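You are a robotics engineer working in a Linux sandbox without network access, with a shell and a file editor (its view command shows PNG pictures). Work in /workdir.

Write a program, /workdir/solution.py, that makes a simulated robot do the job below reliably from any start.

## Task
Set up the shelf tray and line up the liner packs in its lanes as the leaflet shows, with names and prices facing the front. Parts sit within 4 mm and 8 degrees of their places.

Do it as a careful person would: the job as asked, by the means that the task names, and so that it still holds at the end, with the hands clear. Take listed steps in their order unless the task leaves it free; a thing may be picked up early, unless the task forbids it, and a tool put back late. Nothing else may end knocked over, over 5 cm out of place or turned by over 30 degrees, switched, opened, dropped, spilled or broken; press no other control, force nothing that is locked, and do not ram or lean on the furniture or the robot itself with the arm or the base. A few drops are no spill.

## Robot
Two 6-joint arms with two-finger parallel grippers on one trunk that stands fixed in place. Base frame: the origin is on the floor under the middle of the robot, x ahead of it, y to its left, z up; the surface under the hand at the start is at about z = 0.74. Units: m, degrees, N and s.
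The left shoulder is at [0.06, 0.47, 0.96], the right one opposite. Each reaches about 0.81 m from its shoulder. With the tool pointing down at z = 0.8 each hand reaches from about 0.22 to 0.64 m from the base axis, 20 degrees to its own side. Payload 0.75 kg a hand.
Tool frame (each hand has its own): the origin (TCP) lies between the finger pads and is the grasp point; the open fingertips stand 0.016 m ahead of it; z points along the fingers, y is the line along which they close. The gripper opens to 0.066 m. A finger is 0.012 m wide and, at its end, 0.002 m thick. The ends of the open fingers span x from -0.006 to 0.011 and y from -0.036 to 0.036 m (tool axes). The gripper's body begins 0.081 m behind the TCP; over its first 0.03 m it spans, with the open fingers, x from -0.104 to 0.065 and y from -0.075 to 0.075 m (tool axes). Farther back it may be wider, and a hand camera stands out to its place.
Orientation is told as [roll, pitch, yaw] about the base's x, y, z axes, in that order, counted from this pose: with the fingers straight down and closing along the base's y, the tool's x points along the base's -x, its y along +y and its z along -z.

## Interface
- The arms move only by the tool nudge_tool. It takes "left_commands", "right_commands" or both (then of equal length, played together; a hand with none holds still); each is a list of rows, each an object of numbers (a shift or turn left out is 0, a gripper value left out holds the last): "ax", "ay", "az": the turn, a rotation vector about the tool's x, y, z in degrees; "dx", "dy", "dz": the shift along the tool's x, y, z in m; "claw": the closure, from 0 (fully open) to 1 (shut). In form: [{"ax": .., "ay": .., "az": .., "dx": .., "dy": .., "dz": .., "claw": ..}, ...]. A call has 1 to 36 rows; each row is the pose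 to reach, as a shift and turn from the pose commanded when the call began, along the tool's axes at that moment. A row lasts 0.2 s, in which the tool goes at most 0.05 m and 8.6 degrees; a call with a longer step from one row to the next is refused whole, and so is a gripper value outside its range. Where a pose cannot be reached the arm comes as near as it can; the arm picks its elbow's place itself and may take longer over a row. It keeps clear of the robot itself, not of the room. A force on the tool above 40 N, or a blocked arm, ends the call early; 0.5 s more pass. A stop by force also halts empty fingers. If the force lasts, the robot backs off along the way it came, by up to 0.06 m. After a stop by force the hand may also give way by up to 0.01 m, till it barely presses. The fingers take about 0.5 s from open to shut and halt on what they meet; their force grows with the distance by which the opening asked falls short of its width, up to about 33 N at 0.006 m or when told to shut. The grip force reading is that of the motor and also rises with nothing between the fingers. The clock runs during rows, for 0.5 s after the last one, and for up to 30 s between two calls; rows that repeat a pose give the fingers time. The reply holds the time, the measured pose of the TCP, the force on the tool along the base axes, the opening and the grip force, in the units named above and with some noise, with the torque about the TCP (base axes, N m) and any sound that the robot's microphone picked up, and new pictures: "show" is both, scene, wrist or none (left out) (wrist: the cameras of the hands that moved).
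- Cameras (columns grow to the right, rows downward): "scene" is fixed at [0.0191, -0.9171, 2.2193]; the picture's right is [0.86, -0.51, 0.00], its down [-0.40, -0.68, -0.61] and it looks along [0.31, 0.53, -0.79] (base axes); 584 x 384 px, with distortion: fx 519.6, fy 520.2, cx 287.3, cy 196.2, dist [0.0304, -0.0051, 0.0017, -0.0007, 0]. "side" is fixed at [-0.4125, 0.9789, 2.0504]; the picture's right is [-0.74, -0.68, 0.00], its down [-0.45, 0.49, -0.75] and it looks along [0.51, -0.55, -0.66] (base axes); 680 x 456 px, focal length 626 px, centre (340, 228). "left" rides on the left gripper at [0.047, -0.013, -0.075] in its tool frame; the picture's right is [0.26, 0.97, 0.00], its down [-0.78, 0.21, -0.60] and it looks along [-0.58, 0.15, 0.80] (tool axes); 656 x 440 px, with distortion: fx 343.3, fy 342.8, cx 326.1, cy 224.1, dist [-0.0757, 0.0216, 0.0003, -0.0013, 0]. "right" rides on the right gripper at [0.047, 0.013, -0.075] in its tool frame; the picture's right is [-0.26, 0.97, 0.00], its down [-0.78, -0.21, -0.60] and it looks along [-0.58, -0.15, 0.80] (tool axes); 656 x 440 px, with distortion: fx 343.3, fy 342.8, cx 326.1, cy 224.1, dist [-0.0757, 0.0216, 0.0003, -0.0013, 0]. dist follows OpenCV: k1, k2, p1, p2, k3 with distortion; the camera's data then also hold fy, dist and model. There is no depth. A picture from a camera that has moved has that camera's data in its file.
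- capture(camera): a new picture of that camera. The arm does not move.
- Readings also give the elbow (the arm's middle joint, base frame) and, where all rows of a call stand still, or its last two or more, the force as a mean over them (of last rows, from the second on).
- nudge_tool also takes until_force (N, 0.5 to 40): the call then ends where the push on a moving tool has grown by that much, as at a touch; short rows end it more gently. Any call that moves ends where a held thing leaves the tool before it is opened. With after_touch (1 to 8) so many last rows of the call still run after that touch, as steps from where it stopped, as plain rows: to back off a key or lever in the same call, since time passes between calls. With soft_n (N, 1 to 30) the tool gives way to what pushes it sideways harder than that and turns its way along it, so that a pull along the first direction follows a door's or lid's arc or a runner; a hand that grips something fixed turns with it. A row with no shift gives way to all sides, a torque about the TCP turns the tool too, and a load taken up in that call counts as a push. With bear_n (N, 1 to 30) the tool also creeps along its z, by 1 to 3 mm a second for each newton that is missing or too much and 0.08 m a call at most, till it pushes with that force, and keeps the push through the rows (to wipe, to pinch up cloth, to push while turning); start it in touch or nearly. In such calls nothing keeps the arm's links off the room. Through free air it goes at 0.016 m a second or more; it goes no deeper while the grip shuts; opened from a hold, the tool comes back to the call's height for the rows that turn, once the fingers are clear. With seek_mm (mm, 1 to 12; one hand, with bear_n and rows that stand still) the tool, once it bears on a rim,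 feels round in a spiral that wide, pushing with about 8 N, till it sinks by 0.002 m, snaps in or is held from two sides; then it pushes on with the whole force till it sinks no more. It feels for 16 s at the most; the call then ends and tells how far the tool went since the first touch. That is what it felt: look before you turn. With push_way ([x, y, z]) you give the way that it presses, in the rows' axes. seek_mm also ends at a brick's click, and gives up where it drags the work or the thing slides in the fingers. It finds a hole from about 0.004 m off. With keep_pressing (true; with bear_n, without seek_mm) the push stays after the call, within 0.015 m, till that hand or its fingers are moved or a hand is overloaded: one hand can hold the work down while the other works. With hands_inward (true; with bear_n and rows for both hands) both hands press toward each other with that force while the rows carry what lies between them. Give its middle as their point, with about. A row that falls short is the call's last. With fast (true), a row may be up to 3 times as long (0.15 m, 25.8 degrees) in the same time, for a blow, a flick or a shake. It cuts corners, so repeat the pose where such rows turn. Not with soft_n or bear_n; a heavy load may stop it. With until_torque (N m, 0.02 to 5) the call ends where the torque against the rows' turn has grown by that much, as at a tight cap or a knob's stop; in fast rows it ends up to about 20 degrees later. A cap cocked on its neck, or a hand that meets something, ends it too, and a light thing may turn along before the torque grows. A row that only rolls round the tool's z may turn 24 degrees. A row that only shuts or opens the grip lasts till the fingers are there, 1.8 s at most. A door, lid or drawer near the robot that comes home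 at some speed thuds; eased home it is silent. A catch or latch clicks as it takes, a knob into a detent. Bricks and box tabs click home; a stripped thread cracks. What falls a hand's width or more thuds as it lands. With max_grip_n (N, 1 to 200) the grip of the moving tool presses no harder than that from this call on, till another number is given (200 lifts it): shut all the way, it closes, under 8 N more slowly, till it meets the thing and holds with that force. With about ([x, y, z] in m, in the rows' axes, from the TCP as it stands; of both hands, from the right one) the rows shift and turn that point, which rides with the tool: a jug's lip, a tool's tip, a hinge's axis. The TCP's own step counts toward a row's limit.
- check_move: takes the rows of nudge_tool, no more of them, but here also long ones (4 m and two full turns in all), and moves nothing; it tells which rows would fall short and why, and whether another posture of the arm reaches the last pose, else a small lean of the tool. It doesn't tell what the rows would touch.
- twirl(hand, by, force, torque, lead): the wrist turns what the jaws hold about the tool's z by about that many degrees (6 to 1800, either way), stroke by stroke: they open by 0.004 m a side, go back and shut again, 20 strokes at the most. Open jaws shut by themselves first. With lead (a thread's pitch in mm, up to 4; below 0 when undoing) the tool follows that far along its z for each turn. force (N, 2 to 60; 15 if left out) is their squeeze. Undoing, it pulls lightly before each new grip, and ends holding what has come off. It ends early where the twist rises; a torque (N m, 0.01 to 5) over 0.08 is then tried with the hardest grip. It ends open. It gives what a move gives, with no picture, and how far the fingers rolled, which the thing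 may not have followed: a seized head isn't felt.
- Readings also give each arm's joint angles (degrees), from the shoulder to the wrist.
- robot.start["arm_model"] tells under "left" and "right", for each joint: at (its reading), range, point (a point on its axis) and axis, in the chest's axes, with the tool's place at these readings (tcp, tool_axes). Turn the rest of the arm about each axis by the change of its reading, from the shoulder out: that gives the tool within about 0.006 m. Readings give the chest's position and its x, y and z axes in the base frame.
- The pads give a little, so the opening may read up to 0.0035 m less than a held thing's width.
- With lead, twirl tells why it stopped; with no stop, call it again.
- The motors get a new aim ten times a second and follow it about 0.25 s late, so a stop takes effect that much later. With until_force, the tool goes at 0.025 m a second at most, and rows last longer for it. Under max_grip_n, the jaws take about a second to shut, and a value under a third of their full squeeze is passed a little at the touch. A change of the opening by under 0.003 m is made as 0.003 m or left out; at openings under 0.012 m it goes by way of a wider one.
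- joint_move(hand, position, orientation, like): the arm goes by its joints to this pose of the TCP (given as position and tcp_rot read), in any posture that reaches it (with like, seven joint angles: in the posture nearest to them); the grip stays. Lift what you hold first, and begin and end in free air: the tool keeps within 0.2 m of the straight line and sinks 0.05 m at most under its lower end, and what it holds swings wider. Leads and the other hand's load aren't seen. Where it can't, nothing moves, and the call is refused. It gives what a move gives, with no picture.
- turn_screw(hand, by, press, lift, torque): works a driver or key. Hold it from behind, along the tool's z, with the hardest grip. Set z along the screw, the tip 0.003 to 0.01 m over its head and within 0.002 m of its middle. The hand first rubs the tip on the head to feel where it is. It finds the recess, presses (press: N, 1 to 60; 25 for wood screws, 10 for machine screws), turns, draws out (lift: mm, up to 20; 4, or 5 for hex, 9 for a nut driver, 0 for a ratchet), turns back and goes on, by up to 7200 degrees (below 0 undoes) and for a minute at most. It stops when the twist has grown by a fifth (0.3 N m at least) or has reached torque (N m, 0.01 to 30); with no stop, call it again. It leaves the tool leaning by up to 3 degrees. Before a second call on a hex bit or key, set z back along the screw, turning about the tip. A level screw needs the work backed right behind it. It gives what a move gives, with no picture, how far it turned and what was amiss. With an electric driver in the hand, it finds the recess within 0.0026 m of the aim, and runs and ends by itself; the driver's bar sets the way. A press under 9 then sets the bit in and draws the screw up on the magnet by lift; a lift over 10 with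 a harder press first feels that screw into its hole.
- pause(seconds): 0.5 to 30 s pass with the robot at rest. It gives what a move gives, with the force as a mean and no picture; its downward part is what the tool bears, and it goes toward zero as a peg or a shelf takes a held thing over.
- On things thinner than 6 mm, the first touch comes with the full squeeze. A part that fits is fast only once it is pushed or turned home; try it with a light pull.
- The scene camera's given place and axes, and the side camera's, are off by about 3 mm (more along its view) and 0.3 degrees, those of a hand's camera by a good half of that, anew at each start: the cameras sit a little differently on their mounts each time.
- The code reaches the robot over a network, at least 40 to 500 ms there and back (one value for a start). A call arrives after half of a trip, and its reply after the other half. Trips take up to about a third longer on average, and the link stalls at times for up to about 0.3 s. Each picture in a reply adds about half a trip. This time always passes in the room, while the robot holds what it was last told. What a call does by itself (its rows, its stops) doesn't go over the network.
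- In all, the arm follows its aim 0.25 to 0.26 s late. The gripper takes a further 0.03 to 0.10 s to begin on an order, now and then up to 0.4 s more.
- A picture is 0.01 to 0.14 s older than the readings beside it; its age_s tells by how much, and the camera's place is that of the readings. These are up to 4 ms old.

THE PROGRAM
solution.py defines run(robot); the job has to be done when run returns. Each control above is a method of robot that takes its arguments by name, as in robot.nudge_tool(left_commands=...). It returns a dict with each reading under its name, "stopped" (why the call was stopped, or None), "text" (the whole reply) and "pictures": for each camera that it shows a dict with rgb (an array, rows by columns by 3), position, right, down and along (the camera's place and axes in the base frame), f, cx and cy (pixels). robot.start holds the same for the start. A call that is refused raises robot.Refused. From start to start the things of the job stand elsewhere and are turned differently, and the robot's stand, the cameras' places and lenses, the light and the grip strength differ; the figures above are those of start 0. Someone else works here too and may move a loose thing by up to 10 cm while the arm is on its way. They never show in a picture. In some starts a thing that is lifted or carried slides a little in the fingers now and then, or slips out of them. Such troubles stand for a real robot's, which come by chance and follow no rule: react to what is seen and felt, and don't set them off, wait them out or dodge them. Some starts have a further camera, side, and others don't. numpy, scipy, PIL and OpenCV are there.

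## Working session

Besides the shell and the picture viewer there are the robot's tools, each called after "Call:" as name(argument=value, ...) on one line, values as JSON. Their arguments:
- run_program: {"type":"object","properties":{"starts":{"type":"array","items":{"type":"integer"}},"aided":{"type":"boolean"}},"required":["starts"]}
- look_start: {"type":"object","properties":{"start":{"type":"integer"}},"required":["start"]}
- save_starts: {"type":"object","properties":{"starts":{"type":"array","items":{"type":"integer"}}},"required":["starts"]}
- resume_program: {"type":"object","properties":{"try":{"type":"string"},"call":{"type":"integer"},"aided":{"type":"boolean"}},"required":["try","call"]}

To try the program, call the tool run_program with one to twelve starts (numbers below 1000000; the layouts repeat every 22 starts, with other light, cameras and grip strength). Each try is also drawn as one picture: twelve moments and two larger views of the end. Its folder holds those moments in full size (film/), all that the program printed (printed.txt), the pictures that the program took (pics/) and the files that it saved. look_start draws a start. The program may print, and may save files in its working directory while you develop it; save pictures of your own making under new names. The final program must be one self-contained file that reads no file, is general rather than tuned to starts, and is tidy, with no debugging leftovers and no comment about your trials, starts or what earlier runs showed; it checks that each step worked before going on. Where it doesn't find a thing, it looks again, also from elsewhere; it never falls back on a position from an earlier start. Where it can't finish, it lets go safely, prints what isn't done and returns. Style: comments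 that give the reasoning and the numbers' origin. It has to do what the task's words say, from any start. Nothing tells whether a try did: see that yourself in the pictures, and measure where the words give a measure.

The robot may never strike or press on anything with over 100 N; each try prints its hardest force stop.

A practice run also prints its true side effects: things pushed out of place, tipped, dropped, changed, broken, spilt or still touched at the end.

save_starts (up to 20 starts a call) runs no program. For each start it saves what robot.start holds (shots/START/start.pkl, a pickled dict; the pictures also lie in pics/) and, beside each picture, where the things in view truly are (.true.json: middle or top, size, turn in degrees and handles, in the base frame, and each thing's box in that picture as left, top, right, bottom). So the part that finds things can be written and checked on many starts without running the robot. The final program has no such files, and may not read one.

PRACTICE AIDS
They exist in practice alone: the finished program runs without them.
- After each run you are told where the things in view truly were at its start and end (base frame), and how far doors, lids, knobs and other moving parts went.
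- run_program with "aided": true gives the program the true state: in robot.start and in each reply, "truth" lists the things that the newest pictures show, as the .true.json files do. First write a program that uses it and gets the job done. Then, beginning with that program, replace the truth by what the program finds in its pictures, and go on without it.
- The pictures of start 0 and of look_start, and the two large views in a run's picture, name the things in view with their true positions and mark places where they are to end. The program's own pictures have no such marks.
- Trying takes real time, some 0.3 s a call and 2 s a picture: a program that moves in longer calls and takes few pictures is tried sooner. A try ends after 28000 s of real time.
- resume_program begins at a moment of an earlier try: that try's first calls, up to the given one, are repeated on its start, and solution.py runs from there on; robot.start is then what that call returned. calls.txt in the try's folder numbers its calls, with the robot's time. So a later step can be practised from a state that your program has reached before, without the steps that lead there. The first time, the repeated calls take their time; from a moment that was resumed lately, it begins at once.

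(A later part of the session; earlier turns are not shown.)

```bash
cd /workdir && cat src/d_fit.py src/e_find.py
```

```text
# ---------------------------------------------------------------- fitting shapes to pictures

def camera_pose(picture):
    axes = np.array([picture["right"], picture["down"], picture["along"]], float).T
    return pose(Rotation.from_matrix(axes).as_matrix(), picture["position"])


class View:
    """A picture with its lens and the frame of its camera."""

    def __init__(self, picture, frame=None):
        self.frame = frame or Frame(camera_pose(picture))
        self.f = np.array([picture["f"], picture.get("fy", picture["f"])], float)
        self.centre = np.array([picture["cx"], picture["cy"]], float)
        self.dist = np.array(picture.get("dist", np.zeros(5)), float)
        self.rgb = cv2.GaussianBlur(np.asarray(picture["rgb"], np.float32), (0, 0), 0.7)
        self.free = np.ones(self.rgb.shape[:2], bool)

    def eye(self):
        return self.frame.world()[:3, 3]

    def pixels(self, local):
        depth = np.maximum(local[..., 2], 1e-3)
        x, y = local[..., 0] / depth, local[..., 1] / depth
        k1, k2, p1, p2, k3 = self.dist
        r2 = np.minimum(x * x + y * y, 2)       # the lens polynomial only holds inside the picture
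        radial = 1 + r2 * (k1 + r2 * (k2 + r2 * k3))
        u = x * radial + 2 * p1 * x * y + p2 * (r2 + 2 * x * x)
        v = y * radial + 2 * p2 * x * y + p1 * (r2 + 2 * y * y)
        return np.stack([u, v], -1) * self.f + self.centre

    def project(self, points):
        return self.pixels(apply(inv(self.frame.world()), points))

    def rays(self, uv):
        K = np.array([[self.f[0], 0, self.centre[0]], [0, self.f[1], self.centre[1]], [0, 0, 1]])
        xy = cv2.undistortPoints(np.asarray(uv, float).reshape(-1, 1, 2), K, self.dist).reshape(-1, 2)
        return np.c_[xy, np.ones(len(xy))] @ self.frame.world()[:3, :3].T

    def shows(self, uv, margin=3):
        h, w = self.free.shape
        u, v = uv[..., 0], uv[..., 1]
        inside = (u > margin) & (u < w - 1 - margin) & (v > margin) & (v < h - 1 - margin)
        return inside & self.free[np.clip(v, 0, h - 1).astype(int), np.clip(u, 0, w - 1).astype(int)]

    def sees(self, points, things):
        """Which of the points are in the picture and not behind one of the things."""
        return self.shows(self.project(points)) & (cast(things, self.eye(), points - self.eye())[0] > 0.99)

    def colours(self, things, pitch):
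        """The colour that the things give to every pitch-th pixel, or -1."""
        h, w = self.free.shape
        grid = np.stack(np.meshgrid(np.arange(pitch // 2, w, pitch), np.arange(pitch // 2, h, pitch)), -1)
        return cast(things, self.eye(), self.rays(grid))[1].reshape(grid.shape[:2])

    def hide(self, things, margin=6):
        """Leaves the pixels of these things out of all measurements."""
        hit = (self.colours(things, 4) >= 0).astype(np.uint8)
        hit = cv2.resize(hit, self.free.shape[::-1], interpolation=cv2.INTER_NEAREST)
        self.free &= cv2.dilate(hit, np.ones((2 * margin + 1,) * 2)) == 0


def sample(image, uv):
    uv = uv.astype(np.float32)
    return cv2.remap(image, uv[..., 0], uv[..., 1], cv2.INTER_LINEAR, borderMode=cv2.BORDER_REPLICATE)


def evolve(score, first, later, rounds):
    """A random search for the best of six standard normal numbers; score(candidates, round) rates many at once."""
    random = np.random.default_rng(0)
    candidates = random.normal(size=(first, 6))
    candidates[0] = 0
    for k in range(rounds):
        best = candidates[np.argsort(0.5 * (candidates ** 2).sum(1) - score(candidates, k))[:30]]
        # New candidates lie round the best ones, scattered as these differ among themselves.
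        a, b, c = (best[random.integers(n, size=later)] for n in (15, 30, 30))
        candidates = np.r_[best, a + 0.5 * (b - c) + random.normal(size=a.shape) * 0.1 * 0.78 ** k]
    return best[0]


class Outline:
    """Points on the visible outlines of some things, with the change of colour expected across them."""

    def __init__(self, view, things, scene):
        self.view, self.things = view, things
        found = [self.silhouette(i) for i in range(len(things))]
        self.thing, self.local, along, outward, own = (np.concatenate(column) for column in zip(*found))
        if not len(own):
            return
        points = self.points()
        uv = view.project(points)
        tangent = view.project(points + 1e-4 * along) - uv
        normal = unit(tangent[:, ::-1] * (1, -1) + 1e-12)
        normal *= np.sign(((view.project(points + 1e-4 * outward) - uv) * normal).sum(1))[:, None]
        depth = apply(inv(view.frame.world()), points)[:, 2]
        # One ray just inside the outline tells that it is visible, two outside what lies behind it.
        rays = view.rays(np.concatenate([uv + k * normal for k in (-0.3, 1.0, 2.5)]))
        distance, colour = (a.reshape(3, -1) for a in cast(scene, view.eye(), rays))
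        keep = ((colour[0] == own) & (np.abs(distance[0] - depth) < 0.01 + 0.03 * depth) & (colour[1] >= 0)
                & (colour[1] == colour[2]) & (distance[1] > depth - 0.006) & CONTRAST[own, colour[1]].any(1))
        self.thing, self.local, self.normal = self.thing[keep], self.local[keep], normal[keep]
        self.contrast = CONTRAST[own, colour[1]][keep]

    def silhouette(self, i, spacing=4):
        shape, T = self.things[i].shape, self.things[i].world()
        to_camera = inv(self.view.frame.world()) @ T
        sight = inv(to_camera)[:3, 3] - shape.a
        edges = np.nonzero(((sight * shape.n1).sum(1) > 0) != ((sight * shape.n2).sum(1) > 0))[0]
        run = shape.b - shape.a
        counts = (np.linalg.norm(run[edges], axis=1) / (0.7 * MM)).astype(int) + 1
        e, n = np.repeat(edges, counts), np.repeat(counts, counts)
        along = (np.arange(len(e)) - np.repeat(np.cumsum(counts) - counts, counts) + 0.5) / n
        local = shape.a[e] + along[:, None] * run[e]
        seen = apply(to_camera, local)
        uv = self.view.pixels(seen)
        length = np.linalg.norm(self.view.pixels(apply(to_camera, local + run[e] / n[:, None])) - uv, axis=1)
        length = np.minimum(length, spacing) * (self.view.shows(uv) & (seen[:, 2] > 0.02))
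        pick = np.nonzero(np.diff(np.cumsum(length) // spacing, prepend=0))[0]
        e = e[pick]
        return (np.full(len(e), i), local[pick], unit(run[e]) @ T[:3, :3].T,
                (shape.n1[e] + shape.n2[e]) @ T[:3, :3].T, shape.colour[shape.solid[e]])

    def points(self):
        T = np.array([thing.world() for thing in self.things])[self.thing]
        return np.einsum("nij,nj->ni", T[:, :3, :3], self.local) + T[:, :3, 3]

    def linearise(self, frame):
        """The points' pixels, and their change (n, 2, 6) with a small step of a frame."""
        points, T = self.points(), frame.world()
        uv = self.view.project(points)
        by_shift = np.stack([(self.view.project(points + 1e-6 * e) - uv) / 1e-6 for e in np.eye(3)], -1)
        by_turn = np.cross((points - T[:3, 3])[:, None], by_shift)
        sign = -1 if self.view.frame.within(frame) and not self.things[0].within(frame) else 1
        return uv, sign * np.concatenate([by_shift @ T[:3, :3], by_turn @ T[:3, :3]], -1)

    def measure(self, reach):
        """Finds the edge that goes with each point, up to reach pixels off, and how clear it is (0 to 1)."""
        uv = self.view.project(self.points())
        offsets = np.arange(-reach - 1, reach + 1.01, 0.5)
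        line = uv[:, None] + offsets[:, None] * self.normal[:, None]
        rgb, way = sample(self.view.rgb, line), unit(self.contrast)[:, None]
        # The ratio of colours picks the edge in any light; their difference places it without bias.
        ratio = (np.log((rgb[:, 4:] + 10) / (rgb[:, :-4] + 10)) * way).sum(2) * self.view.shows(line[:, 2:-2], 1)
        slope = ((rgb[:, 4:] - rgb[:, :-4]) / (rgb[:, -1:] + 10) * way).sum(2)
        offsets, rows = offsets[2:-2], np.arange(len(uv))
        j = (ratio * np.exp(-0.5 * (offsets / reach) ** 2)).argmax(1)
        for _ in range(2):
            j = np.clip(j, 1, len(offsets) - 2)
            j = j - 1 + np.argmax([slope[rows, j + k] for k in (-1, 0, 1)], 0)
        peak = (j > 0) & (j < len(offsets) - 1)
        j = np.clip(j, 1, len(offsets) - 2)
        a, b, c = (slope[rows, j + k] for k in (-1, 0, 1))
        offset = offsets[j] + 0.5 * np.clip(0.5 * (a - c) / np.minimum(a - 2 * b + c, -1e-8), -1, 1)
        self.edge = uv + offset[:, None] * self.normal
        strength = ratio[rows, j] / np.linalg.norm(self.contrast, axis=1)
        self.clarity = np.clip(4 * strength, 0, 1) * peak * (ratio[rows, j] > 0.05)

    def misfit(self):
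        return ((self.view.project(self.points()) - self.edge) * self.normal).sum(1)


class Fit:
    """Moves a frame, within its prior covariance, so that the things' outlines lie on the picture's edges.

    The frame is that of the things or of the camera. It is put back unless the fit is good: share is the part
    of the outline that lies on an edge, count the number of such points.
    """

    def __init__(self, view, things, scene, frame, prior, least=0.6):
        self.view, self.frame, self.start = view, frame, frame.T
        self.root, self.covariance = np.linalg.cholesky(prior), prior
        self.share = self.count = 0
        slack = 1.75 if COLOUR_NAMES.index("black") in things[0].shape.colour else 1     # glossy black edges wander
        for reach in (None, 5, 3.5, 2.5, 2):
            if reach in (None, 5, 2.5):
                self.outline = Outline(view, things, scene)
            if len(self.outline.thing) < 12:
                break
            self.refine(reach * slack) if reach else self.search()
        else:
            on_edge = (np.abs(self.outline.misfit()) < 1.2 * slack) & (self.outline.clarity > 0.3)
            self.share, self.count = on_edge.mean(), on_edge.sum()
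        self.moved = difference(self.start, frame.T)
        self.good = self.share >= least and self.count >= 20
        if not self.good:
            frame.T = self.start

    def search(self):
        """Scores random poses from the whole prior, on ever sharper pictures."""
        uv, J = self.outline.linearise(self.frame)
        k = np.unique(np.linspace(0, len(uv) - 1, 250).astype(int))
        uv, J, contrast, normal = uv[k], J[k] @ self.root, self.outline.contrast[k], self.outline.normal[k]
        way = contrast / (contrast ** 2).sum(1)[:, None]
        weights = np.c_[way * normal[:, :1], way * normal[:, 1:]].astype(np.float32)
        scatter = np.sqrt(6 * np.mean(J ** 2))
        logs, (h, w) = np.log(self.view.rgb + 10), self.view.free.shape

        def score(candidates, k):
            blur = max(min(scatter / 4, 6) * 0.78 ** k, 1.3)
            image = cv2.GaussianBlur(logs, (0, 0), blur)
            gradient = np.dstack([cv2.Sobel(image, -1, 1, 0), cv2.Sobel(image, -1, 0, 1)]) * self.view.free[..., None]
            gradient[[0, -1]] = gradient[:, [0, -1]] = 0
            u = np.clip(uv[:, 0] + candidates @ J[:, 0].T + 0.5, 0, w - 1).astype(int)
            v = np.clip(uv[:, 1] + candidates @ J[:, 1].T + 0.5, 0, h - 1).astype(int)
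            # Sobel's gain is 8; a blurred edge of the expected contrast has the slope 0.4 / blur.
            match = np.einsum("pnc,nc->pn", gradient[v, u], weights) * (blur / 3.2)
            return np.clip(match, -0.15, 0.6).sum(1)

        if scatter > 1.5:
            self.frame.T = self.start @ step(self.root @ evolve(score, 3000 if scatter > 10 else 800, 600, 8))

    def refine(self, reach):
        outline = self.outline
        outline.measure(reach)
        for _ in range(4):
            uv, J = outline.linearise(self.frame)
            J, r = np.einsum("ni,nik->nk", outline.normal, J) @ self.root, ((uv - outline.edge) * outline.normal).sum(1)
            # Neighbouring points err alike, so each counts as if it were half the reach off.
            w = outline.clarity / (1 + (r / (0.3 * reach)) ** 2) ** 2 / (0.5 * reach) ** 2
            left = np.linalg.inv(np.eye(6) + J.T @ (J * w[:, None]))
            slope = np.linalg.solve(self.root, difference(self.start, self.frame.T)) + J.T @ (w * r)
            self.frame.T = self.frame.T @ step(-self.root @ left @ slope)
        self.covariance = self.root @ left @ self.root.T


def fit_print(view, pack, scene, prior, least_seen=0.6):
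    """Moves a pack so that the print on its top matches the picture. Returns the correlation, or 0 if poor."""
    root, start, others = np.linalg.cholesky(prior), pack.world(), [t for t in scene if t is not pack]
    to_camera = inv(view.frame.world()) @ start
    pixels_per_mm = view.f[0] * MM / np.linalg.norm(apply(to_camera, pack.height * Z))

    def matcher(blur, pitch, at, channel, waves_only=False):
        points, rgb = (a.reshape(-1, 3) for a in pack_print(pack.kind, blur, pitch))
        seen = view.sees(apply(start @ step(root @ at), points), others)
        if seen.mean() < least_seen * (0.5 if waves_only else 1):
            return None
        points, expected = points[seen], channel(rgb[seen])
        image = channel(cv2.GaussianBlur(view.rgb, (0, 0), 0.8 * blur * pixels_per_mm))
        # Light falls unevenly on the dome: plain slopes are taken out of both picture and print.
        across = points[:, 1:2] == np.unique(points[:, 1]) if waves_only else np.c_[np.ones(len(points)), points[:, 1]]
        slopes = np.linalg.qr(np.c_[across, points[:, 0]])[0]
        # Behind the waves nothing is printed lighter than the film, so what is lighter there is a highlight.
        lettered = points[:, 1] > -9 * MM
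        film = lettered & (expected >= np.median(expected[lettered]))
        expected = unit(expected - slopes @ (slopes.T @ expected))

        def compare(candidates):
            x = candidates @ root.T
            moved = points @ Rotation.from_rotvec(x[:, 3:]).as_matrix().transpose(0, 2, 1) + x[:, None, :3]
            values = sample(image, view.pixels(apply(to_camera, moved))).astype(float)
            values[:, lettered] = np.minimum(values[:, lettered], np.median(values[:, film], 1, keepdims=True))
            return unit(values - values @ slopes @ slopes.T + 1e-9), expected
        return compare

    # Hue tells the print from other edges; green, which is sharper, then places it.
    by_hue = matcher(2.0, 3.0, np.zeros(6), lambda rgb: -tint(pack.kind, rgb))
    if not by_hue:
        return 0
    found = evolve(lambda candidates, _: 200 * np.dot(*by_hue(candidates)), 800, 200, 8)
    by_green = matcher(1.2, 1.5, found, lambda rgb: rgb[..., 1])
    if not by_green:
        return 0

    def residuals(candidates):
        values, expected = by_green(candidates)
        return np.c_[30 * (values - expected * (values @ expected)[:, None]), 0.25 * candidates]

    def slopes(z):
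        return (residuals(z + 0.03 * np.eye(6)) - residuals(z - 0.03 * np.eye(6))).T / 0.06

    # The loss discounts highlights on the film.
    found = least_squares(lambda z: residuals(z[None])[0], found, slopes, loss="soft_l1", f_scale=0.3, max_nfev=15).x
    # A straight coloured edge can match the stripes of the print, but not what varies along them.
    by_waves = matcher(1.2, 1.5, found, lambda rgb: -tint(pack.kind, rgb), waves_only=True)
    if not by_waves:
        return 0
    hue, green, waves = (np.dot(*compare(found[None]))[0] for compare in (by_hue, by_green, by_waves))
    match = (hue + green) / 2
    if match < 0.62 or waves < 0.35:
        return 0
    pack.put(start @ step(root @ found), pack.parent)
    return match


# ---------------------------------------------------------------- finding things without a guess

def ground(centre, half, pitch, z):
    """A level grid of points; columns run along x and rows along y."""
    x, y = np.meshgrid(*(c + np.arange(-h, h, pitch) for c, h in zip(centre, half)))
    return np.dstack([x, y, np.full(x.shape, z)])


def sweep(image, template, grid, yaws, least):
    """Places in a picture from above where a template matches, best first: (correlation, pose on the mat)."""
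    size, found = int(np.hypot(*image.shape)), []
    grain = np.random.default_rng(0).normal(0, 0.25 * template.std(), (size, size))    # faint patterns mustn't match
    for yaw in yaws:
        M = cv2.getRotationMatrix2D((image.shape[1] / 2, image.shape[0] / 2), float(yaw), 1)
        M[:, 2] += (size - np.array(image.shape[::-1])) / 2
        turned = cv2.warpAffine(image, M, (size, size), borderValue=float(np.median(image))) + grain
        match = cv2.matchTemplate(turned.astype(np.float32), template.astype(np.float32), cv2.TM_CCOEFF_NORMED)
        for v, u in zip(*np.nonzero((match > least) & (match == cv2.dilate(match, np.ones((9, 9)))))):
            column, row = cv2.invertAffineTransform(M) @ np.r_[(u, v) + (np.array(template.shape[::-1]) - 1) / 2, 1]
            x, y, _ = grid[0, 0] + column * (grid[0, 1] - grid[0, 0]) + row * (grid[1, 0] - grid[0, 0])
            found.append((match[v, u], flat(x, y, MAT_TOP, yaw)))
    return sorted(found, key=lambda f: -f[0])


def find_tray(view, tray, scene):
    """Looks for the empty tray and moves it there. It faces the robot, so 30 degrees either way will do."""
    pitch = 4 * MM
    model = ground((0, 0), (0.162, 0.118), pitch / 2, 0)
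    colour = tray.shape.cast(5 * Z, model.reshape(-1, 3) - 5 * Z)[1].reshape(model.shape[:2])
    template = LOG_COLOURS[np.where(colour < 0, COLOUR_NAMES.index("mat"), colour), 2]
    template = cv2.resize(cv2.GaussianBlur(template, (0, 0), 1.5), None, fx=0.5, fy=0.5, interpolation=cv2.INTER_AREA)
    grid = ground((0.55, 0), (0.4, 0.6), pitch, MAT_TOP + FLOOR * MM)
    image = np.log(sample(view.rgb[..., 2], view.project(grid)) + 10)
    for _, tray.T in sweep(image, template, grid, range(-30, 31, 3), 0.45)[:12]:
        if Fit(view, [tray], scene, tray, spread((6, 6, 0.1), (0.01, 0.01, 2))).good:
            return True
    return False


ON_MAT = spread((3, 3, 0.3), (0.1, 0.1, 4))


def find_packs(view, scene):
    """Packs whose top is seen steeply enough that it can't be taken for the front, which has the same print."""
    z = MAT_TOP + 60 * MM
    radius = min(view.eye()[2] - z, 0.25)
    grid = ground(view.eye(), (radius + 0.04,) * 2, 1.5 * MM, z)
    uv, candidates, packs = view.project(grid), [], []
    for kind in PRINTS:
        image = tint(kind, sample(view.rgb, uv)) * view.shows(uv)
        template = tint(kind, pack_print(kind, 1.3, 1.5)[1])
        for match, T in sweep(image, template, grid, np.arange(0, 360, 7.5), 0.6)[:30]:
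            candidates.append((match, Part(kind, T @ shift(y=1 * MM))))     # the print's middle is 1 mm ahead
    for _, pack in sorted(candidates, key=lambda c: -c[0]):
        top = apply(pack.T, box((-20, 0, 20), (-15, 0, 15), (60,)))
        known = np.mean(cast(packs, view.eye(), top - view.eye())[1] >= 0) > 0.6
        rosy = np.median(tint("rose pack", sample(view.rgb, view.project(top)[None]))) > 0.3
        if (not known and rosy == (pack.kind == "rose pack") and np.linalg.norm((pack.T[:3, 3] - view.eye())[:2]) < radius
                and fit_print(view, pack, scene, ON_MAT, least_seen=0.9)):
            packs.append(pack)
    return packs


def shows_price(view, ticket):
    """Whether a ticket's -y face is in view and has a price on it: dark between blank margins of the right hue."""
    T = ticket.world()
    price, margins = (sample(view.rgb, view.project(apply(T, box(x, (-1.5,), range(14, 21))))[None]).mean((0, 1))
                      for x in (range(-10, 11), (-23, -22, -21, 21, 22, 23)))
    return (unit(apply(inv(T), view.eye()))[1] < -0.15 and price[1] < 0.75 * margins[1]
            and (tint("rose pack", margins) > 0.3) == (ticket.kind == "rose ticket"))


def likeness(view, scene):
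    """For each colour of the plates, a picture that is high where pixels differ from the mat in that direction."""
    logs = np.log(view.rgb + 10)
    on_mat = view.colours(scene, 8) == COLOUR_NAMES.index("mat")
    red, green, blue = np.moveaxis(logs - np.median(logs[4::8, 4::8][on_mat | (on_mat.sum() < 20)], 0), 2, 0)
    coloured = 1.5 * np.maximum(np.hypot(red - green, blue - green) - 0.12, 0)
    # Wood is yellower than the mat by 0.3 and redder by 0.2, which mustn't count.
    return {"teal": np.maximum(green - red, 0), "yellow": np.maximum(green - blue, 0.3),
            "rose": np.maximum(red - green, 0.2), "black": np.maximum(-green - coloured, 0), "plain": green - coloured}


def face_is(view, plate, like):
    """Whether a plate's face has its colour all over. Seen edge on, a black one mirrors the mat and doesn't pass."""
    uv = view.project(apply(plate.world(), box(np.linspace(-0.45, 0.45, 10) * plate.length / MM, (0,),
                                               np.array([0.5, 0.7, 0.9]) * plate.height / MM)))
    return np.mean((sample(like, uv[None])[0] > 0.35) | ~view.shows(uv)) > 0.8


def find_plates(view, scene, kinds):
    """Upright plates and tickets: a thin strip of ground above which all is in their colour, from foot to top."""
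    plates, images = [], likeness(view, scene)
    grid = ground(view.eye(), (0.36, 0.36), 2 * MM, MAT_TOP)
    for kind in sorted(kinds, key=lambda kind: KINDS[kind][3] in ("black", "plain")):       # hues are surer than greys
        length, _, height, colour = KINDS[kind]
        image = cv2.dilate(images[colour].astype(np.float32), np.ones((3, 3)))
        heights = (height,) if colour == "plain" else (12, 0.7 * height, height)
        pixels = [view.project(grid + z * MM * Z) for z in heights]
        seen = np.all([view.shows(uv) for uv in pixels], 0)
        foot = np.min([sample(image, uv) for uv in pixels], 0)
        strips = cv2.morphologyEx(foot, cv2.MORPH_TOPHAT, np.ones((11, 11))) * seen
        for level in (0.45, 0.3, 0.15):
            count, pieces = cv2.connectedComponents((strips > level).astype(np.uint8))
            for k in np.nonzero(np.bincount(pieces.ravel(), minlength=count)[1:] > 0.4 * length)[0] + 1:
                plate = fit_strip(view, kind, grid[pieces == k][:, :2], scene + plates)
                if plate and (shows_price(view, plate) if kind.endswith("ticket") else face_is(view, plate, images[colour])):
                    plates.append(plate)
    return plates


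def fit_strip(view, kind, points, scene):
    """The plate that stands on a strip of ground, if its outline is there in the picture. Its -y faces the camera."""
    length = KINDS[kind][0]
    along = np.linalg.eigh(np.cov(points.T))[1][:, 1]
    offsets = (points - points.mean(0)) @ np.array([along, along[::-1] * (-1, 1)]).T
    seen, width = np.ptp(offsets, axis=0) / MM
    middle = points.mean(0) + along * (offsets[:, 0].min() + offsets[:, 0].max()) / 2
    along *= np.sign(along[::-1] * (-1, 1) @ (middle - view.eye()[:2]))
    plate = Part(kind, flat(*middle, MAT_TOP, np.arctan2(*along[::-1]) / DEG))
    known = scene[:1] + [thing for thing in scene if isinstance(thing, Part)]       # the tray comes first
    if not (0.65 * length < seen < length + 25 and width < 22) or clearance([plate], known) < 2 * MM:
        return None
    prior = spread((3 + abs(length - seen) / 2, 2 + width / 4, 0.2), (1, 0.1, 400 / seen))
    fit = Fit(view, [plate], scene + [plate], plate, prior, least=0.75)
    return plate if fit.good and fit.covariance[0, 0] < (2 * MM) ** 2 and clearance([plate], known) > 2 * MM else None
```

```bash
cd /workdir && cat src/f_arm.py
```

```text
# ---------------------------------------------------------------- the arms

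# The arms' build, as in robot.start["arm_model"]. Joint angles (degrees) are counted alike for both arms.
SHOULDER = np.array([0.06, 0.47, 0.96])
UPPER, FORE, HAND, BEND = 0.30594, 0.3, 0.1997, 11.31
FLANGE = np.array([[0.0, 0, 1], [0, 1, 0], [-1, 0, 0]])
# Inside the joints' ranges. An elbow straighter than 39 degrees turns the joints' friction into a force reading
# near the 40 N stop, and a wrist straighter than 18 is close to its singular pose.
LOW = np.array([-120, -70, 39, -110, 18, -165])
HIGH = np.array([120, 66, 140, 110, 118, 165])
# Spread of what the readings don't know: joint zeros (degrees), the shoulder's place (m) and lean (degrees),
# sag of joints 2 to 5 (degrees per N m), lengths of upper arm and forearm, and the fingers' place (m).
UNKNOWN = np.r_[[2.5] * 6, [7 * MM] * 3, [0.3] * 2, [0.3] * 4, [1.5 * MM] * 5]


class Stuck(Exception):
    """A step that can't be done."""


def chain(side, q, stretch=(0, 0)):
    """The poses of upper arm, forearm and tool; the links run along their x."""
    upper = pose(turn(Z, q[0]) @ turn(Y, q[1] + BEND - 90), SHOULDER * (1, side, 1))
    fore = upper @ pose(turn(Y, q[2] - BEND), (UPPER + stretch[0]) * X)
    wrist = pose(turn(X, q[3]) @ turn(Y, q[4]) @ turn(X, q[5]) @ FLANGE, (FORE + stretch[1]) * X)
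    return upper, fore, fore @ wrist @ shift(z=HAND)


def solve(side, T):
    """Joint angles for one tool pose or an array of them; out of reach, the elbow comes out straight."""
    x, y, z = (T[..., :3, k] for k in range(3))
    w = T[..., :3, 3] - HAND * z - SHOULDER * (1, side, 1)
    swing, d = np.arctan2(w[..., 1], w[..., 0]), np.linalg.norm(w, axis=-1)
    bend = np.arccos(np.clip((d * d - UPPER ** 2 - FORE ** 2) / (2 * UPPER * FORE), -1, 1))
    lean = np.arccos(w[..., 2] / d) - np.arctan2(FORE * np.sin(bend), UPPER + FORE * np.cos(bend))
    ahead = np.stack([np.sin(lean + bend) * np.cos(swing), np.sin(lean + bend) * np.sin(swing), np.cos(lean + bend)], -1)
    across = np.stack([-np.sin(swing), np.cos(swing), 0 * swing], -1)
    q = [swing, lean - BEND * DEG, bend + BEND * DEG,
         np.arctan2((across * z).sum(-1), (np.cross(across, ahead) * z).sum(-1)),
         np.arccos(np.clip((ahead * z).sum(-1), -1, 1)), np.arctan2((ahead * y).sum(-1), -(ahead * x).sum(-1))]
    return np.stack(q, -1) / DEG


def levers(side, q):
    """How far out the elbow, the wrist and the tool's direction bear on joints 2 to 5 under gravity."""
    upper, fore, tool = chain(side, q)
    axes = np.array([upper[:3, 1], upper[:3, 1], fore[:3, 0], fore[:3, :3] @ turn(X, q[3])[:, 1]])
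    return axes @ np.cross(Z, [UPPER * upper[:3, 0], FORE * fore[:3, 0], tool[:3, 2]]).T


def true_pose(side, q, errors):
    zero, place, lean, sag, stretch, tip = np.split(errors, [6, 9, 11, 15, 17])
    # Torque (N m) from about 1 kg each of upper arm, forearm and hand.
    torque = (levers(side, q) * [(24, 14, 0.8), (0, 14, 0.8), (0, 0, 0.8), (0, 0, 0.8)]).sum(1)
    shoulder = shift(*SHOULDER * (1, side, 1))
    stand = shoulder @ pose(turn(np.r_[lean, 0], 1), place) @ inv(shoulder)
    return stand @ chain(side, q + zero + np.r_[0, sag * torque, 0], stretch)[2] @ shift(*tip)


def play(side, q):
    """Where each joint comes to rest from its command: the middle, and how far it trails that either way.

    Gravity sets the middle and friction the trail, which grows with the shoulder's load (fitted to slow sweeps).
    """
    arms = levers(side, q)
    load = arms[0] @ (1, 0.75, 0.07) - 0.4
    return (np.array([0, 1.33 + 3.2 * load, 0.45, 0.5 * arms[2, 2], -0.08 + 0.6 * arms[3, 2], 0]),
            np.array([0.16, 1.15 + 1.9 * load, 0.43, 0.17, 0.28, 0.18]))


class Arm:
    """An arm that is steered by where its tool truly is."""

    def __init__(self, robot, name):
        self.robot, self.name, self.side = robot, name, 1 if name == "left" else -1
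        self.errors, self.doubt = np.zeros(len(UNKNOWN)), np.diag(UNKNOWN ** 2)
        self.tool, self.mount = Frame(np.eye(4)), camera_mount(self.side)
        self.bias = np.zeros((2, 6))        # what play() misses of the middle and of the trail
        self.drag = np.zeros(6)             # how far a load holds the joints back
        self.other, self.held, self.claw, self.stop = None, None, 0.0, None
        self.read(robot.start)
        self.command, self.command_known = self.q, False
        self.lens = self.view(robot.start["pictures"][name])
        # The place given with a picture is that of the readings, but for a fixed shift in the base frame.
        self.camera_shift = camera_pose(robot.start["pictures"][name])[:3, 3] - (chain(self.side, self.q)[2] @ self.mount)[:3, 3]

    def read(self, reply):
        for arm in filter(None, (self, self.other)):
            R = Rotation.from_euler("xyz", reply[arm.name + "_tcp_rot"], degrees=True).as_matrix() @ DOWN
            arm.gap = reply[arm.name + "_finger_gap"]
            arm.read_pose(pose(R, reply[arm.name + "_position"]))

    def read_pose(self, T):
        self.q = solve(self.side, T)
        self.tool.T = self.pose_at(self.q)

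    def pose_at(self, q):
        return true_pose(self.side, q, self.errors)

    def joints(self, T):
        """The joint readings at which the tool truly has this pose."""
        wanted = solve(self.side, T)
        q = wanted - self.errors[:6]
        for _ in range(3):
            q = q + (wanted - solve(self.side, self.pose_at(q)) + 180) % 360 - 180
        return q

    def strain(self, T):
        """A cost for each of an array of tool poses: low with room to spare, infinite beyond the limits."""
        q = solve(self.side, shift(*-self.errors[6:9]) @ T) - self.errors[:6]
        room = np.minimum(q - LOW, HIGH - q)
        wrist = T[..., :3, 3] - HAND * T[..., :3, 2]
        cost = (np.maximum(1 - room / (10, 6, 14, 20, 15, 25), 0) ** 2).sum(-1)
        return np.where((room.min(-1) > 0) & (np.hypot(wrist[..., 0], wrist[..., 1]) > 0.22), cost, np.inf)

    def hand(self, T=None, gap=None):
        """The hand as things, now or at another pose: both fingertips, both knuckles, the body."""
        tool, gap = Frame(self.tool.T if T is None else T), self.gap if gap is None else gap
        fingers = [Frame(shift(y=s * gap / 2), tool, FINGERS[s][k]) for k in (0, 1) for s in (-1, 1)]
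        return fingers + [Frame(np.eye(4), tool, BODY)]

    def limbs(self, q=None):
        """The whole arm as things, with what it holds."""
        q = self.q if q is None else q
        T = self.pose_at(q)
        things = self.hand(T) + [Frame(link, None, LINK) for link in chain(self.side, q)[:2]]
        return things + ([Frame(T @ self.held.T, None, self.held.shape)] if self.held else [])

    # ------------------------------------------------------------ seeing

    def picture(self):
        """A new picture. Its camera data update the pose, since the wrist creeps a little after a move."""
        picture = self.robot.capture(camera=self.name)["pictures"][self.name]
        self.read_pose(shift(*-self.camera_shift) @ camera_pose(picture) @ inv(camera_mount(self.side)))
        return picture

    def view(self, picture=None):
        view = View(picture or self.picture(), Frame(self.mount, Frame(self.tool.T)))
        view.hide(self.hand()[:4])
        return view

    def fit_mount(self, pictures):
        """Finds the camera's place on the hand from the open fingers, which stay sharp in the pictures' mean."""
        mean = dict(pictures[0], rgb=np.mean([p["rgb"] for p in pictures], 0))
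        view, hand = View(mean, Frame(camera_mount(self.side))), self.hand(np.eye(4), OPEN)
        view.hide([Frame(finger.T, None, Shape([(finger.shape.corners[:8], "robot")])) for finger in hand[2:4]])
        backdrop = Frame(np.eye(4), None, Shape([(box((-3e3, 3e3), (-3e3, 3e3), (500, 510)), "mat")], 9.0))
        good = Fit(view, hand[:2], hand[:2] + [backdrop], view.frame, spread(1.4, 0.12), least=0.5).good
        self.mount = view.frame.T
        return good

    def learn(self, picture, q, tray, scene):
        """Improves the estimate of the arm's errors from a picture of the tray (a Kalman filter's step)."""
        self.tool.T = T = self.pose_at(q)
        view = self.view(picture)
        G = np.array([difference(T, true_pose(self.side, q, self.errors + 1e-3 * e)) / (1e-3 * e.sum())
                      for e in np.diag(UNKNOWN)]).T
        prior = G @ self.doubt @ G.T + spread(0.2, 0.04)
        fit = Fit(view, [tray], scene, view.frame.parent, prior, least=0.7)
        good = fit.good and fit.count > 120
        if good:
            gain = self.doubt @ G.T @ np.linalg.inv(prior)
            change = gain @ fit.moved
            self.errors = self.errors + change
            # A twentieth of the change stays in doubt, as the step is only linear.
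            self.doubt = self.doubt - gain @ (prior - fit.covariance) @ gain.T + np.diag((change / 20) ** 2)
        self.tool.T = self.pose_at(self.q)
        return good

    # ------------------------------------------------------------ moving

    def jump(self, q):
        """Moves by joint_move, after which the commanded pose is known exactly. For free air only."""
        T = chain(self.side, q)[2]
        angles = Rotation.from_matrix(T[:3, :3] @ DOWN).as_euler("xyz", degrees=True)
        like = np.insert(q * (-self.side, 1, 1, -self.side, 1, -self.side), 2, 0)
        reply = self.robot.joint_move(hand=self.name, position=T[:3, 3].tolist(), orientation=angles.tolist(),
                                      like=like.tolist())
        self.read(reply)
        self.command, self.command_known = (self.q, False) if reply["stopped"] else (q, True)

    def send(self, commands, **options):
        """Plays joint commands as rows of nudge_tool. Returns whether all of them ran."""
        rows, at = [], self.command
        for command in commands:
            x = difference(chain(self.side, at)[2], chain(self.side, command)[2])
            n = int(max(np.linalg.norm(x[:3]) / 0.04, np.linalg.norm(x[3:]) / (7.5 * DEG))) + 1     # a row's limits
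            rows += list(np.linspace(at, command, n + 1)[1:])
            at = command
        for first in range(0, len(rows), 36):
            start, part = chain(self.side, self.command)[2], rows[first:first + 36]
            steps = [difference(start, chain(self.side, q)[2]) / (1, 1, 1, DEG, DEG, DEG) for q in part]
            plain = [dict(zip(("dx", "dy", "dz", "ax", "ay", "az"), x.tolist()), claw=self.claw) for x in steps]
            reply = self.robot.nudge_tool(**{self.name + "_commands": plain}, **options)
            self.read(reply)
            self.command, self.stop = part[-1], reply["stopped"]
            if self.stop:       # the next rows count from where the tool has come to rest
                self.command, self.command_known = self.q, False
                return False
        return True

    def follow(self, path, learn=True):
        """Leads the joints through these readings, each commanded beyond its aim by the play of its direction."""
        moves = np.abs(path - self.q).max(0) > (0.05, 0.08, 0.1, 0.15, 0.15, 0.15)      # else not worth a move
        q, commands = self.q, []
        for aim in np.where(moves, path, self.q):
            way = np.sign(aim - q)
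            middle, trail = play(self.side, aim)
            middle = middle + self.drag + self.bias[0]
            lag = middle - way * (trail + self.bias[1])
            commands += [aim - lag] if commands else [q - lag, aim - lag]       # takes up the play before moving
            q = aim
        # The last row puts each command in the middle of its play, where the joint neither creeps nor is jogged.
        if not self.send(commands + commands[-1:] * 2 + [q - middle]):
            return False
        if learn:       # slowly, since most of a single miss is chance
            self.bias += 0.07 * np.clip(self.q - q, -0.4, 0.4) * [np.abs(way), -way]
        return True

    def line(self, T, pace=15 * MM, learn=True):
        """Moves the tool straight to a pose, by pace a row."""
        start, x = self.tool.T, difference(self.tool.T, T)
        n = int(max(np.linalg.norm(x[:3]) / pace, np.linalg.norm(x[3:]) / (5 * DEG))) + 1
        path = np.array([self.joints(start @ step(x * (k + 1) / n)) for k in range(n)])
        if (np.minimum(path - LOW, HIGH - path) < np.minimum(np.minimum(self.q - LOW, HIGH - self.q) - 1, -4)).any():
            raise Stuck(f"the {self.name} arm doesn't reach")
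        return self.follow(path, learn)

    def miss(self, T, points):
        """How far points that ride with the tool (tool axes) are from where they would be with the tool at T."""
        return apply(self.tool.T, points) - apply(T, points)

    def settle(self, T, points, within, pace=15 * MM):
        """Moves to a pose in free air and corrects until the points are within that distance, seen from above."""
        for _ in range(5):
            self.line(T, pace)
            miss = self.miss(T, points)
            blocked = self.stop or miss[:, 2].max() > 9 * MM       # free moves end up to 6 mm high
            if blocked or (np.linalg.norm(miss[:, :2], axis=1).max() < within and np.abs(miss[:, 2]).max() < 2 * within):
                break
        return not self.stop and np.linalg.norm(miss, axis=1).max() < 4 * within

    def grips(self, part):
        """Whether the opening fits the part: a 3 mm plate reads 1.9 mm, and empty fingers 0."""
        return max(part.thickness - 8 * MM, 0.8 * MM) < self.gap < part.thickness + 8 * MM

    def open(self, gap):
        self.claw = float(np.clip(1 - gap / OPEN, 0, 1))
        self.send([self.command] * 2)

    def shut(self, force):
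        self.claw = 1.0
        self.send([self.command] * 4, max_grip_n=force)
```

```bash
cd /workdir && sed -n 1,330p src/g_job.py
```

```text
# ---------------------------------------------------------------- grips and places

LIFT = 85 * MM          # carries a part's underside over the tallest one, the 70 mm back plate
PULL = 122 * MM         # brings the back slot within reach and leaves the tray's middle 45 mm inside the mat's edge
# The space over the mat and round it in which loose parts may stand, seen or not.
CROWD = Shape([(box((-270, 175), (-530, 530), (0, 66)), "film")], 1.0)
IN_STAND = spread((3, 2, 0.2), (2, 0.1, 1))
TRAY_STILL, TRAY_MOVED = spread((1, 1, 0.4), (0.1, 0.1, 0.3)), spread((40, 40, 0.4), (0.1, 0.1, 5))
# How far the fingers reach down a part: 20 mm as a rule, so that it stays in them if it slides a little. They are
# wedges, 2 mm thick plus 0.44 of the depth, and have 8 mm between packs, 14 behind the fence and 12 behind a ticket.
DEPTHS = {"back plate": 24 * MM, "fence": 10 * MM, "plain ticket": 14 * MM, "rose ticket": 14 * MM}
SHALLOW = 9 * MM
FIRM, GENTLE = 200, 15      # N: the full squeeze for plates; less for the soft packs


def grip(point, tilt, lean=0, flip=0):
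    """The tool with its fingertips at a point, closing along y; tilt turns it about y, lean about x."""
    return pose(turn(Y, tilt) @ turn(X, lean) @ turn(Z, flip) @ DOWN, point) @ shift(*-TIP)


def grips(part, shallow=False):
    """Ways to take a part by its faces, with their costs.

    The hand tilts along the part, and holds a plate off centre, where the reach needs it. For a pack that is out
    of reach otherwise, the hand also leans across it.
    """
    depth = SHALLOW if shallow else DEPTHS.get(part.kind, 20 * MM)
    offsets = (-0.4, -0.3, -0.15, 0, 0.15, 0.3, 0.4) if part.length > 0.1 else (0,)
    leans = (0, -15, 15, -25, 25) if part.is_pack and not shallow else (0,)
    found = []
    for offset, tilt, lean, flip in itertools.product(offsets, range(-48, 49, 6), leans, (0, 180)):
        G = grip((offset * part.length, 0, part.height - depth - part.thickness / 2 * np.sin(abs(lean) * DEG)), tilt, lean, flip)
        # With the camera's side of the hand down, it would see the part at a grazing angle.
        found.append((G, (tilt / 35) ** 2 + 8 * offset ** 2 + abs(lean) / 3 + 3 * max(-G[2, 0], 0)))
    return map(np.array, zip(*found))


class Place(Frame):
    """Where a part belongs in the tray, and the part that is meant for it."""

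    def __init__(self, tray, kind, x, y, yaw=-90):
        super().__init__(flat(x * MM, y * MM, FLOOR * MM, yaw), tray)
        self.kind, self.part = kind, None
        # A pack is set down ahead of its place, where the fingers have room, but 4 mm short of the fence's rail.
        self.ahead = min(12, x - PACK_X[-1] + 6) * MM * kind.endswith("pack")

    def poses(self, ahead=0):
        """Unprinted plates go in either way round."""
        printed = self.kind.endswith(("pack", "ticket"))
        return [self.world() @ flat(0, -ahead, 0, yaw) for yaw in ((0,) if printed else (0, 180))]

    def offset(self, part):
        return min((difference(T, part.world()) for T in self.poses()), key=lambda x: abs(x[5]))

    def holds(self, part, shift_mm=2.5, turn_deg=6):
        """Well inside the 4 mm and 8 degrees asked for; a plate has to be down in its slot at both ends."""
        x = self.offset(part)
        return (np.linalg.norm(x[:2]) < shift_mm * MM and np.linalg.norm(x[3:]) < turn_deg * DEG
                and x[2] + abs(x[4]) * part.length / 2 < 5 * MM)


def leaflet_steps(tray):
    """The places in the leaflet's order. Lanes fill from the back; the plain one is on the robot's left."""
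    places = [Place(tray, "back plate", BACK_X, 0)]
    places += [Place(tray, "divider", (BACK_X + FENCE_X) / 2, y, 0) for y in (LANE, 0, -LANE)]
    lanes = (("plain", LANE / 2), ("rose", -LANE / 2))
    places += [Place(tray, name + " pack", x, y) for name, y in lanes for x in PACK_X]
    places += [Place(tray, "fence", FENCE_X, 0)]
    return places + [Place(tray, name + " ticket", TICKET_X, y) for name, y in lanes]


# Camera orientations to choose from: every direction from 42 degrees up, and every roll about it.
AIM = unit(np.array([0, -0.17, 1]))     # the clearest part of the picture, just above the fingertips
SIGHTS = np.array([turn(Z, azimuth) @ turn(Y, 90 + elevation) @ turn(Z, roll) @ turn(X, -9.6)
                   for azimuth in range(0, 360, 20) for elevation in (84, 70, 56, 42) for roll in range(0, 360, 30)])


# ---------------------------------------------------------------- the job

class Job:
    def __init__(self, robot):
        self.robot = robot
        self.arms = [Arm(robot, "left"), Arm(robot, "right")]
        self.arms[0].other, self.arms[1].other = self.arms[::-1]
        self.tray = Frame(np.eye(4), None, tray_shape())
        self.mat = Frame(np.eye(4), self.tray, mat_shape())
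        self.crowd = Frame(np.eye(4), self.mat, CROWD)
        self.parts, self.places, self.home = [], leaflet_steps(self.tray), None

    def things(self, but=None):
        """Everything that stands on the table."""
        held = [arm.held for arm in self.arms]
        return [self.tray, self.mat] + [p for p in self.parts if p is not but and p not in held]

    def scene(self, arm):
        """Everything that an arm's camera may have in view."""
        return [self.tray, self.mat] + self.parts + arm.other.limbs()[:7]

    # ------------------------------------------------------------ going about

    def path(self, arm, goal):
        """A clear way in joint space: straight if possible, else bowed up and back by shoulder and elbow."""
        things, other = self.things() + [self.crowd], arm.other.limbs()

        def room(q):
            limbs = arm.limbs(q)
            return min(clearance(limbs, things, 12 * MM), clearance(limbs, other, 42 * MM) - 30 * MM)

        needed = min(room(arm.q), room(goal)) - 2 * MM
        for bow in ((0, 0), (-3, 0), (-6, 0), (-10, 0), (-15, 10), (-30, 25), (-45, 35), (-65, 45)):
            u = np.linspace(0, 1, int(max(np.abs(goal - arm.q).max() / 5, -bow[0] / 2)) + 3)[1:, None]
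            u = (1 - np.cos(np.pi * u)) / 4 + u / 2         # eases in and out
            path = arm.q + (goal - arm.q) * u + np.sin(np.pi * u) * np.r_[0, bow, 0, 0, 0]
            path[:-1] = np.clip(path[:-1], LOW - 4, HIGH + 4)
            if all(room(q) >= needed for q in path[:-1]):
                return path
        return None

    def travel(self, arm, goal):
        """Takes an arm that is above the parts to these joint angles. Ends early if what it holds slips out."""
        for _ in range(4):
            if not arm.command_known:
                arm.jump(arm.q - play(arm.side, arm.q)[0])
            path = self.path(arm, goal)
            if path is None and not self.parked(arm.other):
                self.park(arm.other)
                path = self.path(arm, goal)
            if path is None:
                break
            if arm.follow(path) or self.dropped(arm):
                return
        raise Stuck(f"the {arm.name} arm finds no way")

    def rest(self, arm):
        return solve(arm.side, pose(DOWN, (0.3, 0.5 * arm.side, 1.03)))

    def parked(self, arm):
        return np.abs(arm.q - self.rest(arm)).max() < 6

    def park(self, arm):
        if not self.parked(arm):
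            self.travel(arm, self.rest(arm))

    def dropped(self, arm):
        """Notes it if the last call ended because the held part left the fingers."""
        lost = arm.held is not None and arm.stop is not None and "force" not in arm.stop
        if lost:
            self.forget(arm.held)
        return lost

    def forget(self, part):
        self.parts.remove(part)
        for place in self.places:
            if place.part is part:
                place.part = None
        for arm in self.arms:
            if arm.held is part:
                arm.held = None

    # ------------------------------------------------------------ looking

    def viewpoint(self, arm, points, distance, dislike, avoid=(), keep_off=()):
        """Joint angles from which the camera sees most of the points; dislike rates the directions of sight."""
        rotations = np.r_[SIGHTS, SIGHTS]
        sights = rotations @ AIM
        cameras = np.tile(np.eye(4), (len(sights), 1, 1))
        cameras[:, :3, :3] = rotations
        cameras[:, :3, 3] = points.mean(0) - sights * distance * np.repeat((1, 1.3), len(SIGHTS))[:, None]
        tools = cameras @ inv(arm.mount)
        cost = (arm.strain(tools) + dislike(sights) + np.repeat((0, 0.4), len(SIGHTS))
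                + np.abs(solve(arm.side, tools) - arm.q).max(1) / 300)
        for eye in avoid:
            cost += 2 * np.exp(-((cameras[:, :3, 3] - eye) ** 2).sum(1) / 0.07 ** 2)
        other = arm.other.limbs()
        lens, best = copy.copy(arm.lens), (np.inf, None)
        for k in np.argsort(cost)[:250]:
            if cost[k] >= best[0]:
                break
            lens.frame = Frame(cameras[k])
            total = cost[k] + 4 * (1 - lens.sees(points, other[:7] + list(keep_off)).mean())
            if total < best[0]:
                q = arm.joints(tools[k])
                limbs = arm.limbs(q)
                if (clearance(limbs, self.things() + [self.crowd], 0.03) >= 0.03
                        and clearance(limbs, other + list(keep_off), 0.06) >= 0.06):
                    best = total, q
        if best[1] is None:
            raise Stuck(f"the {arm.name} camera finds no viewpoint")
        return best[1]

    def look(self, arm, *aim, **limits):
        if arm.claw:
            arm.open(OPEN)
        self.travel(arm, self.viewpoint(arm, *aim, **limits))
        return arm.view()

    def tray_points(self):
        return apply(self.tray.T, box((-135, -95, 115, 135), (-95, -45, 0, 45, 95), (RAIL_TOP,)))

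    def locate_tray(self):
        """A first estimate from whichever camera shows the tray. From here on it defines where things are."""
        for arm in self.arms:
            arm.jump(self.rest(arm))
        for camera in ("scene", "side"):
            if camera in self.robot.start["pictures"]:
                if find_tray(View(self.robot.capture(camera=camera)["pictures"][camera]), self.tray, self.things()):
                    return
        for y, arm in itertools.product((0.1, -0.05), self.arms):
            arm.jump(solve(arm.side, pose(DOWN, (0.32, y * arm.side, 1.05))))
            found = find_tray(arm.view(), self.tray, self.things())
            arm.jump(self.rest(arm))
            if found:
                return
        raise Stuck("the tray isn't to be seen")

    def calibrate(self, arm):
        """The readings are off by up to 12 mm and 6 degrees; pictures of the tray from varied postures mend that."""
        self.park(arm.other)
        used, eyes = 0, []
        for batch in range(3):
            shots = []
            for k in range(6 if batch else 8):
                # Round the arm's side of the tray, steeply and flatly in turn.
                way = turn(Z, -arm.side * (0, 75, 30, 110)[k % 4]) @ turn(Y, (45, 80, 62)[k % 3]) @ X
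                self.travel(arm, self.viewpoint(arm, self.tray_points(), 0.25, lambda s: 8 * (1 - s @ way), avoid=eyes))
                shots.append((arm.picture(), arm.q))
                eyes.append(apply(arm.tool.T, arm.mount[:3, 3]))
            if used or arm.fit_mount([picture for picture, _ in shots]):
                used += sum(arm.learn(*shot, self.tray, self.scene(arm)) for shot in shots)
            if used >= 6:
                return
        raise Stuck(f"the {arm.name} camera doesn't make out the tray")

    def see_tray(self, view, arm):
        return any(Fit(view, [self.tray], self.scene(arm), self.tray, prior, least=0.65).good
                   for prior in (TRAY_STILL, TRAY_STILL * (5, 5, 1, 1, 1, 5) * (5, 5, 1, 1, 1, 5), TRAY_MOVED))

    def base_under(self, T):
        return self.tray if np.abs(apply(inv(self.tray.T), T[:3, 3])[:2] / (0.146, 0.102)).max() < 1 else self.mat

    def measure(self, view, arm, part, prior):
        if not part.is_pack:
            return Fit(view, [part], self.scene(arm), part, prior).good
        if part is not arm.held:        # one picture tells little of height and tilt, so their errors mustn't add up
            T = part.world()
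            part.put(flat(*T[:2, 3], MAT_TOP + FLOOR * MM * (self.base_under(T) is self.tray), yaw_of(T)), part.parent)
        return fit_print(view, part, self.scene(arm), prior) > 0

    def views_of(self, arm, part, also=np.zeros((0, 3)), keep_off=()):
        """Pictures of a part from up to three viewpoints that suit it."""
        marks = box((-0.5, -0.4, 0, 0.4, 0.5), (0,), (0.3, 1)) * (part.length / MM, 0, part.height / MM)
        points, eyes = np.r_[apply(part.world(), marks), also], []

        def dislike(sights):
            # Packs from above; plates obliquely, so that both face and line show; tickets from their printed side.
            across = sights @ part.world()[:3, 1]
            across = across if part.kind.endswith("ticket") else np.abs(across)
            return 4 * (1 + sights[:, 2]) if part.is_pack else 16 * (across - 0.45) ** 2 + 4 * (sights[:, 2] + 0.75) ** 2

        for _ in range(3):
            view = self.look(arm, points, 0.18 + part.length / 3 + 0.03 * bool(len(also)), dislike, avoid=eyes, keep_off=keep_off)
            eyes.append(view.eye())
            yield view

    def missing(self, kinds):
        return [kind for kind in kinds if sum(p.kind == kind for p in self.parts) < sum(p.kind == kind for p in self.places)]

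    def survey(self, kinds, near=None):
        """Looks over the mat and the table round it until all parts of these kinds are known."""
        beside = [(x, y * side) for x, y in ((10, 250), (60, 320), (-70, 300), (60, 200)) for side in (1, -1)]
        around = [(x, y) for x in (-200, -50, 100) for y in (-440, -300, -150, 0, 150, 300, 440)]
        spots = [apply(self.mat.world(), np.array([x, y, 35]) * MM) for x, y in beside + around]
        if near is not None:
            spots = [near] * 2 + sorted(spots, key=lambda s: np.linalg.norm(s - near))[:14]
        for packs in (True, False):
            for k, spot in enumerate(spots):
                wanted = [kind for kind in self.missing(kinds) if kind.endswith("pack") == packs]
                if not wanted:
                    break
                arm = self.arms[bool(spot[1] < 0)]
                # Packs show best from above; plates obliquely, from the outside and from the robot's side in turn.
                way = -Z if packs else turn(Z, -arm.side * (55, 80, 15)[k // 2 % 3]) @ turn(Y, 56) @ X
                view = self.look(arm, spot + box((-110, 0, 110), (-70, 0, 70), (0,)), 0.25 if packs else 0.3,
                                 lambda sights: 25 * (1 - sights @ way))
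                for part in find_packs(view, self.things()[:2]) if packs else find_plates(view, self.scene(arm), wanted):
                    if clearance([part], self.parts) > 1 * MM:
                        self.parts.append(part)

    # ------------------------------------------------------------ planning

    def fits(self, arm, T, gap, part=None, room=-2 * MM):
        """Whether the hand fits in at T. The fingertips need this room, or may brush a neighbour; the rest keeps clear."""
        hand, things = arm.hand(T, gap), self.things(but=part)
        own = [Frame(part.world(), None, part.shape)] if part else []
        return (clearance(hand[2:4], things, 4 * MM) >= 4 * MM and clearance(hand[4:], things + own, 6 * MM) >= 6 * MM
                and clearance(hand[:2], things, 2 * MM) > room)

    def effort(self, arm, tools):
        return arm.strain(tools) + arm.strain(shift(z=LIFT) @ tools)

    def stops(self, part, place):
        """Free places where a part can be set down on its way, to be taken anew or by the other hand."""
        if part.is_pack:
            poses = [self.tray.T @ flat(-70 * MM, y * MM, FLOOR * MM, -90) for y in (LANE / 2, -LANE / 2)]
            poses += [self.mat.world() @ flat(x * MM, y * MM, 0, yaw) for x in (-115, -10) for y in (175, 275, 375)
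                      for yaw in (-90, 0, 180)]
        else:
            poses = [T for p in self.places if p is not place and KINDS[p.kind][0] == KINDS[part.kind][0] for T in p.poses()]
        others = [p for p in self.parts if p is not part]
        return [T for T in poses if clearance([Frame(T, None, part.shape)], others) > (5 * MM if part.is_pack else 1 * MM)
                and np.linalg.norm(T[:3, 3] - part.world()[:3, 3]) > 0.02]

    def plan(self, part, place, holder=None):
        """The first leg of the cheapest way to the place, over at most two stops: (cost, arm, grip, destination)."""
        G, cost = grips(part)
        if holder:
            G, cost = np.r_[[inv(part.T)], G], np.r_[0, cost]
        goals = place.poses(place.ahead)
        poses = [part.world()] + goals + self.stops(part, place)
        effort = np.array([[self.effort(arm, T @ G) for arm in self.arms] for T in poses])
        if holder:
            effort[:, :, 0][:, [arm is not holder for arm in self.arms]] = np.inf
            effort[0] = np.inf
            effort[0, self.arms.index(holder), 0] = 0
        checked, actual = set(), part.T

        def leg(a, b):
            while True:
```

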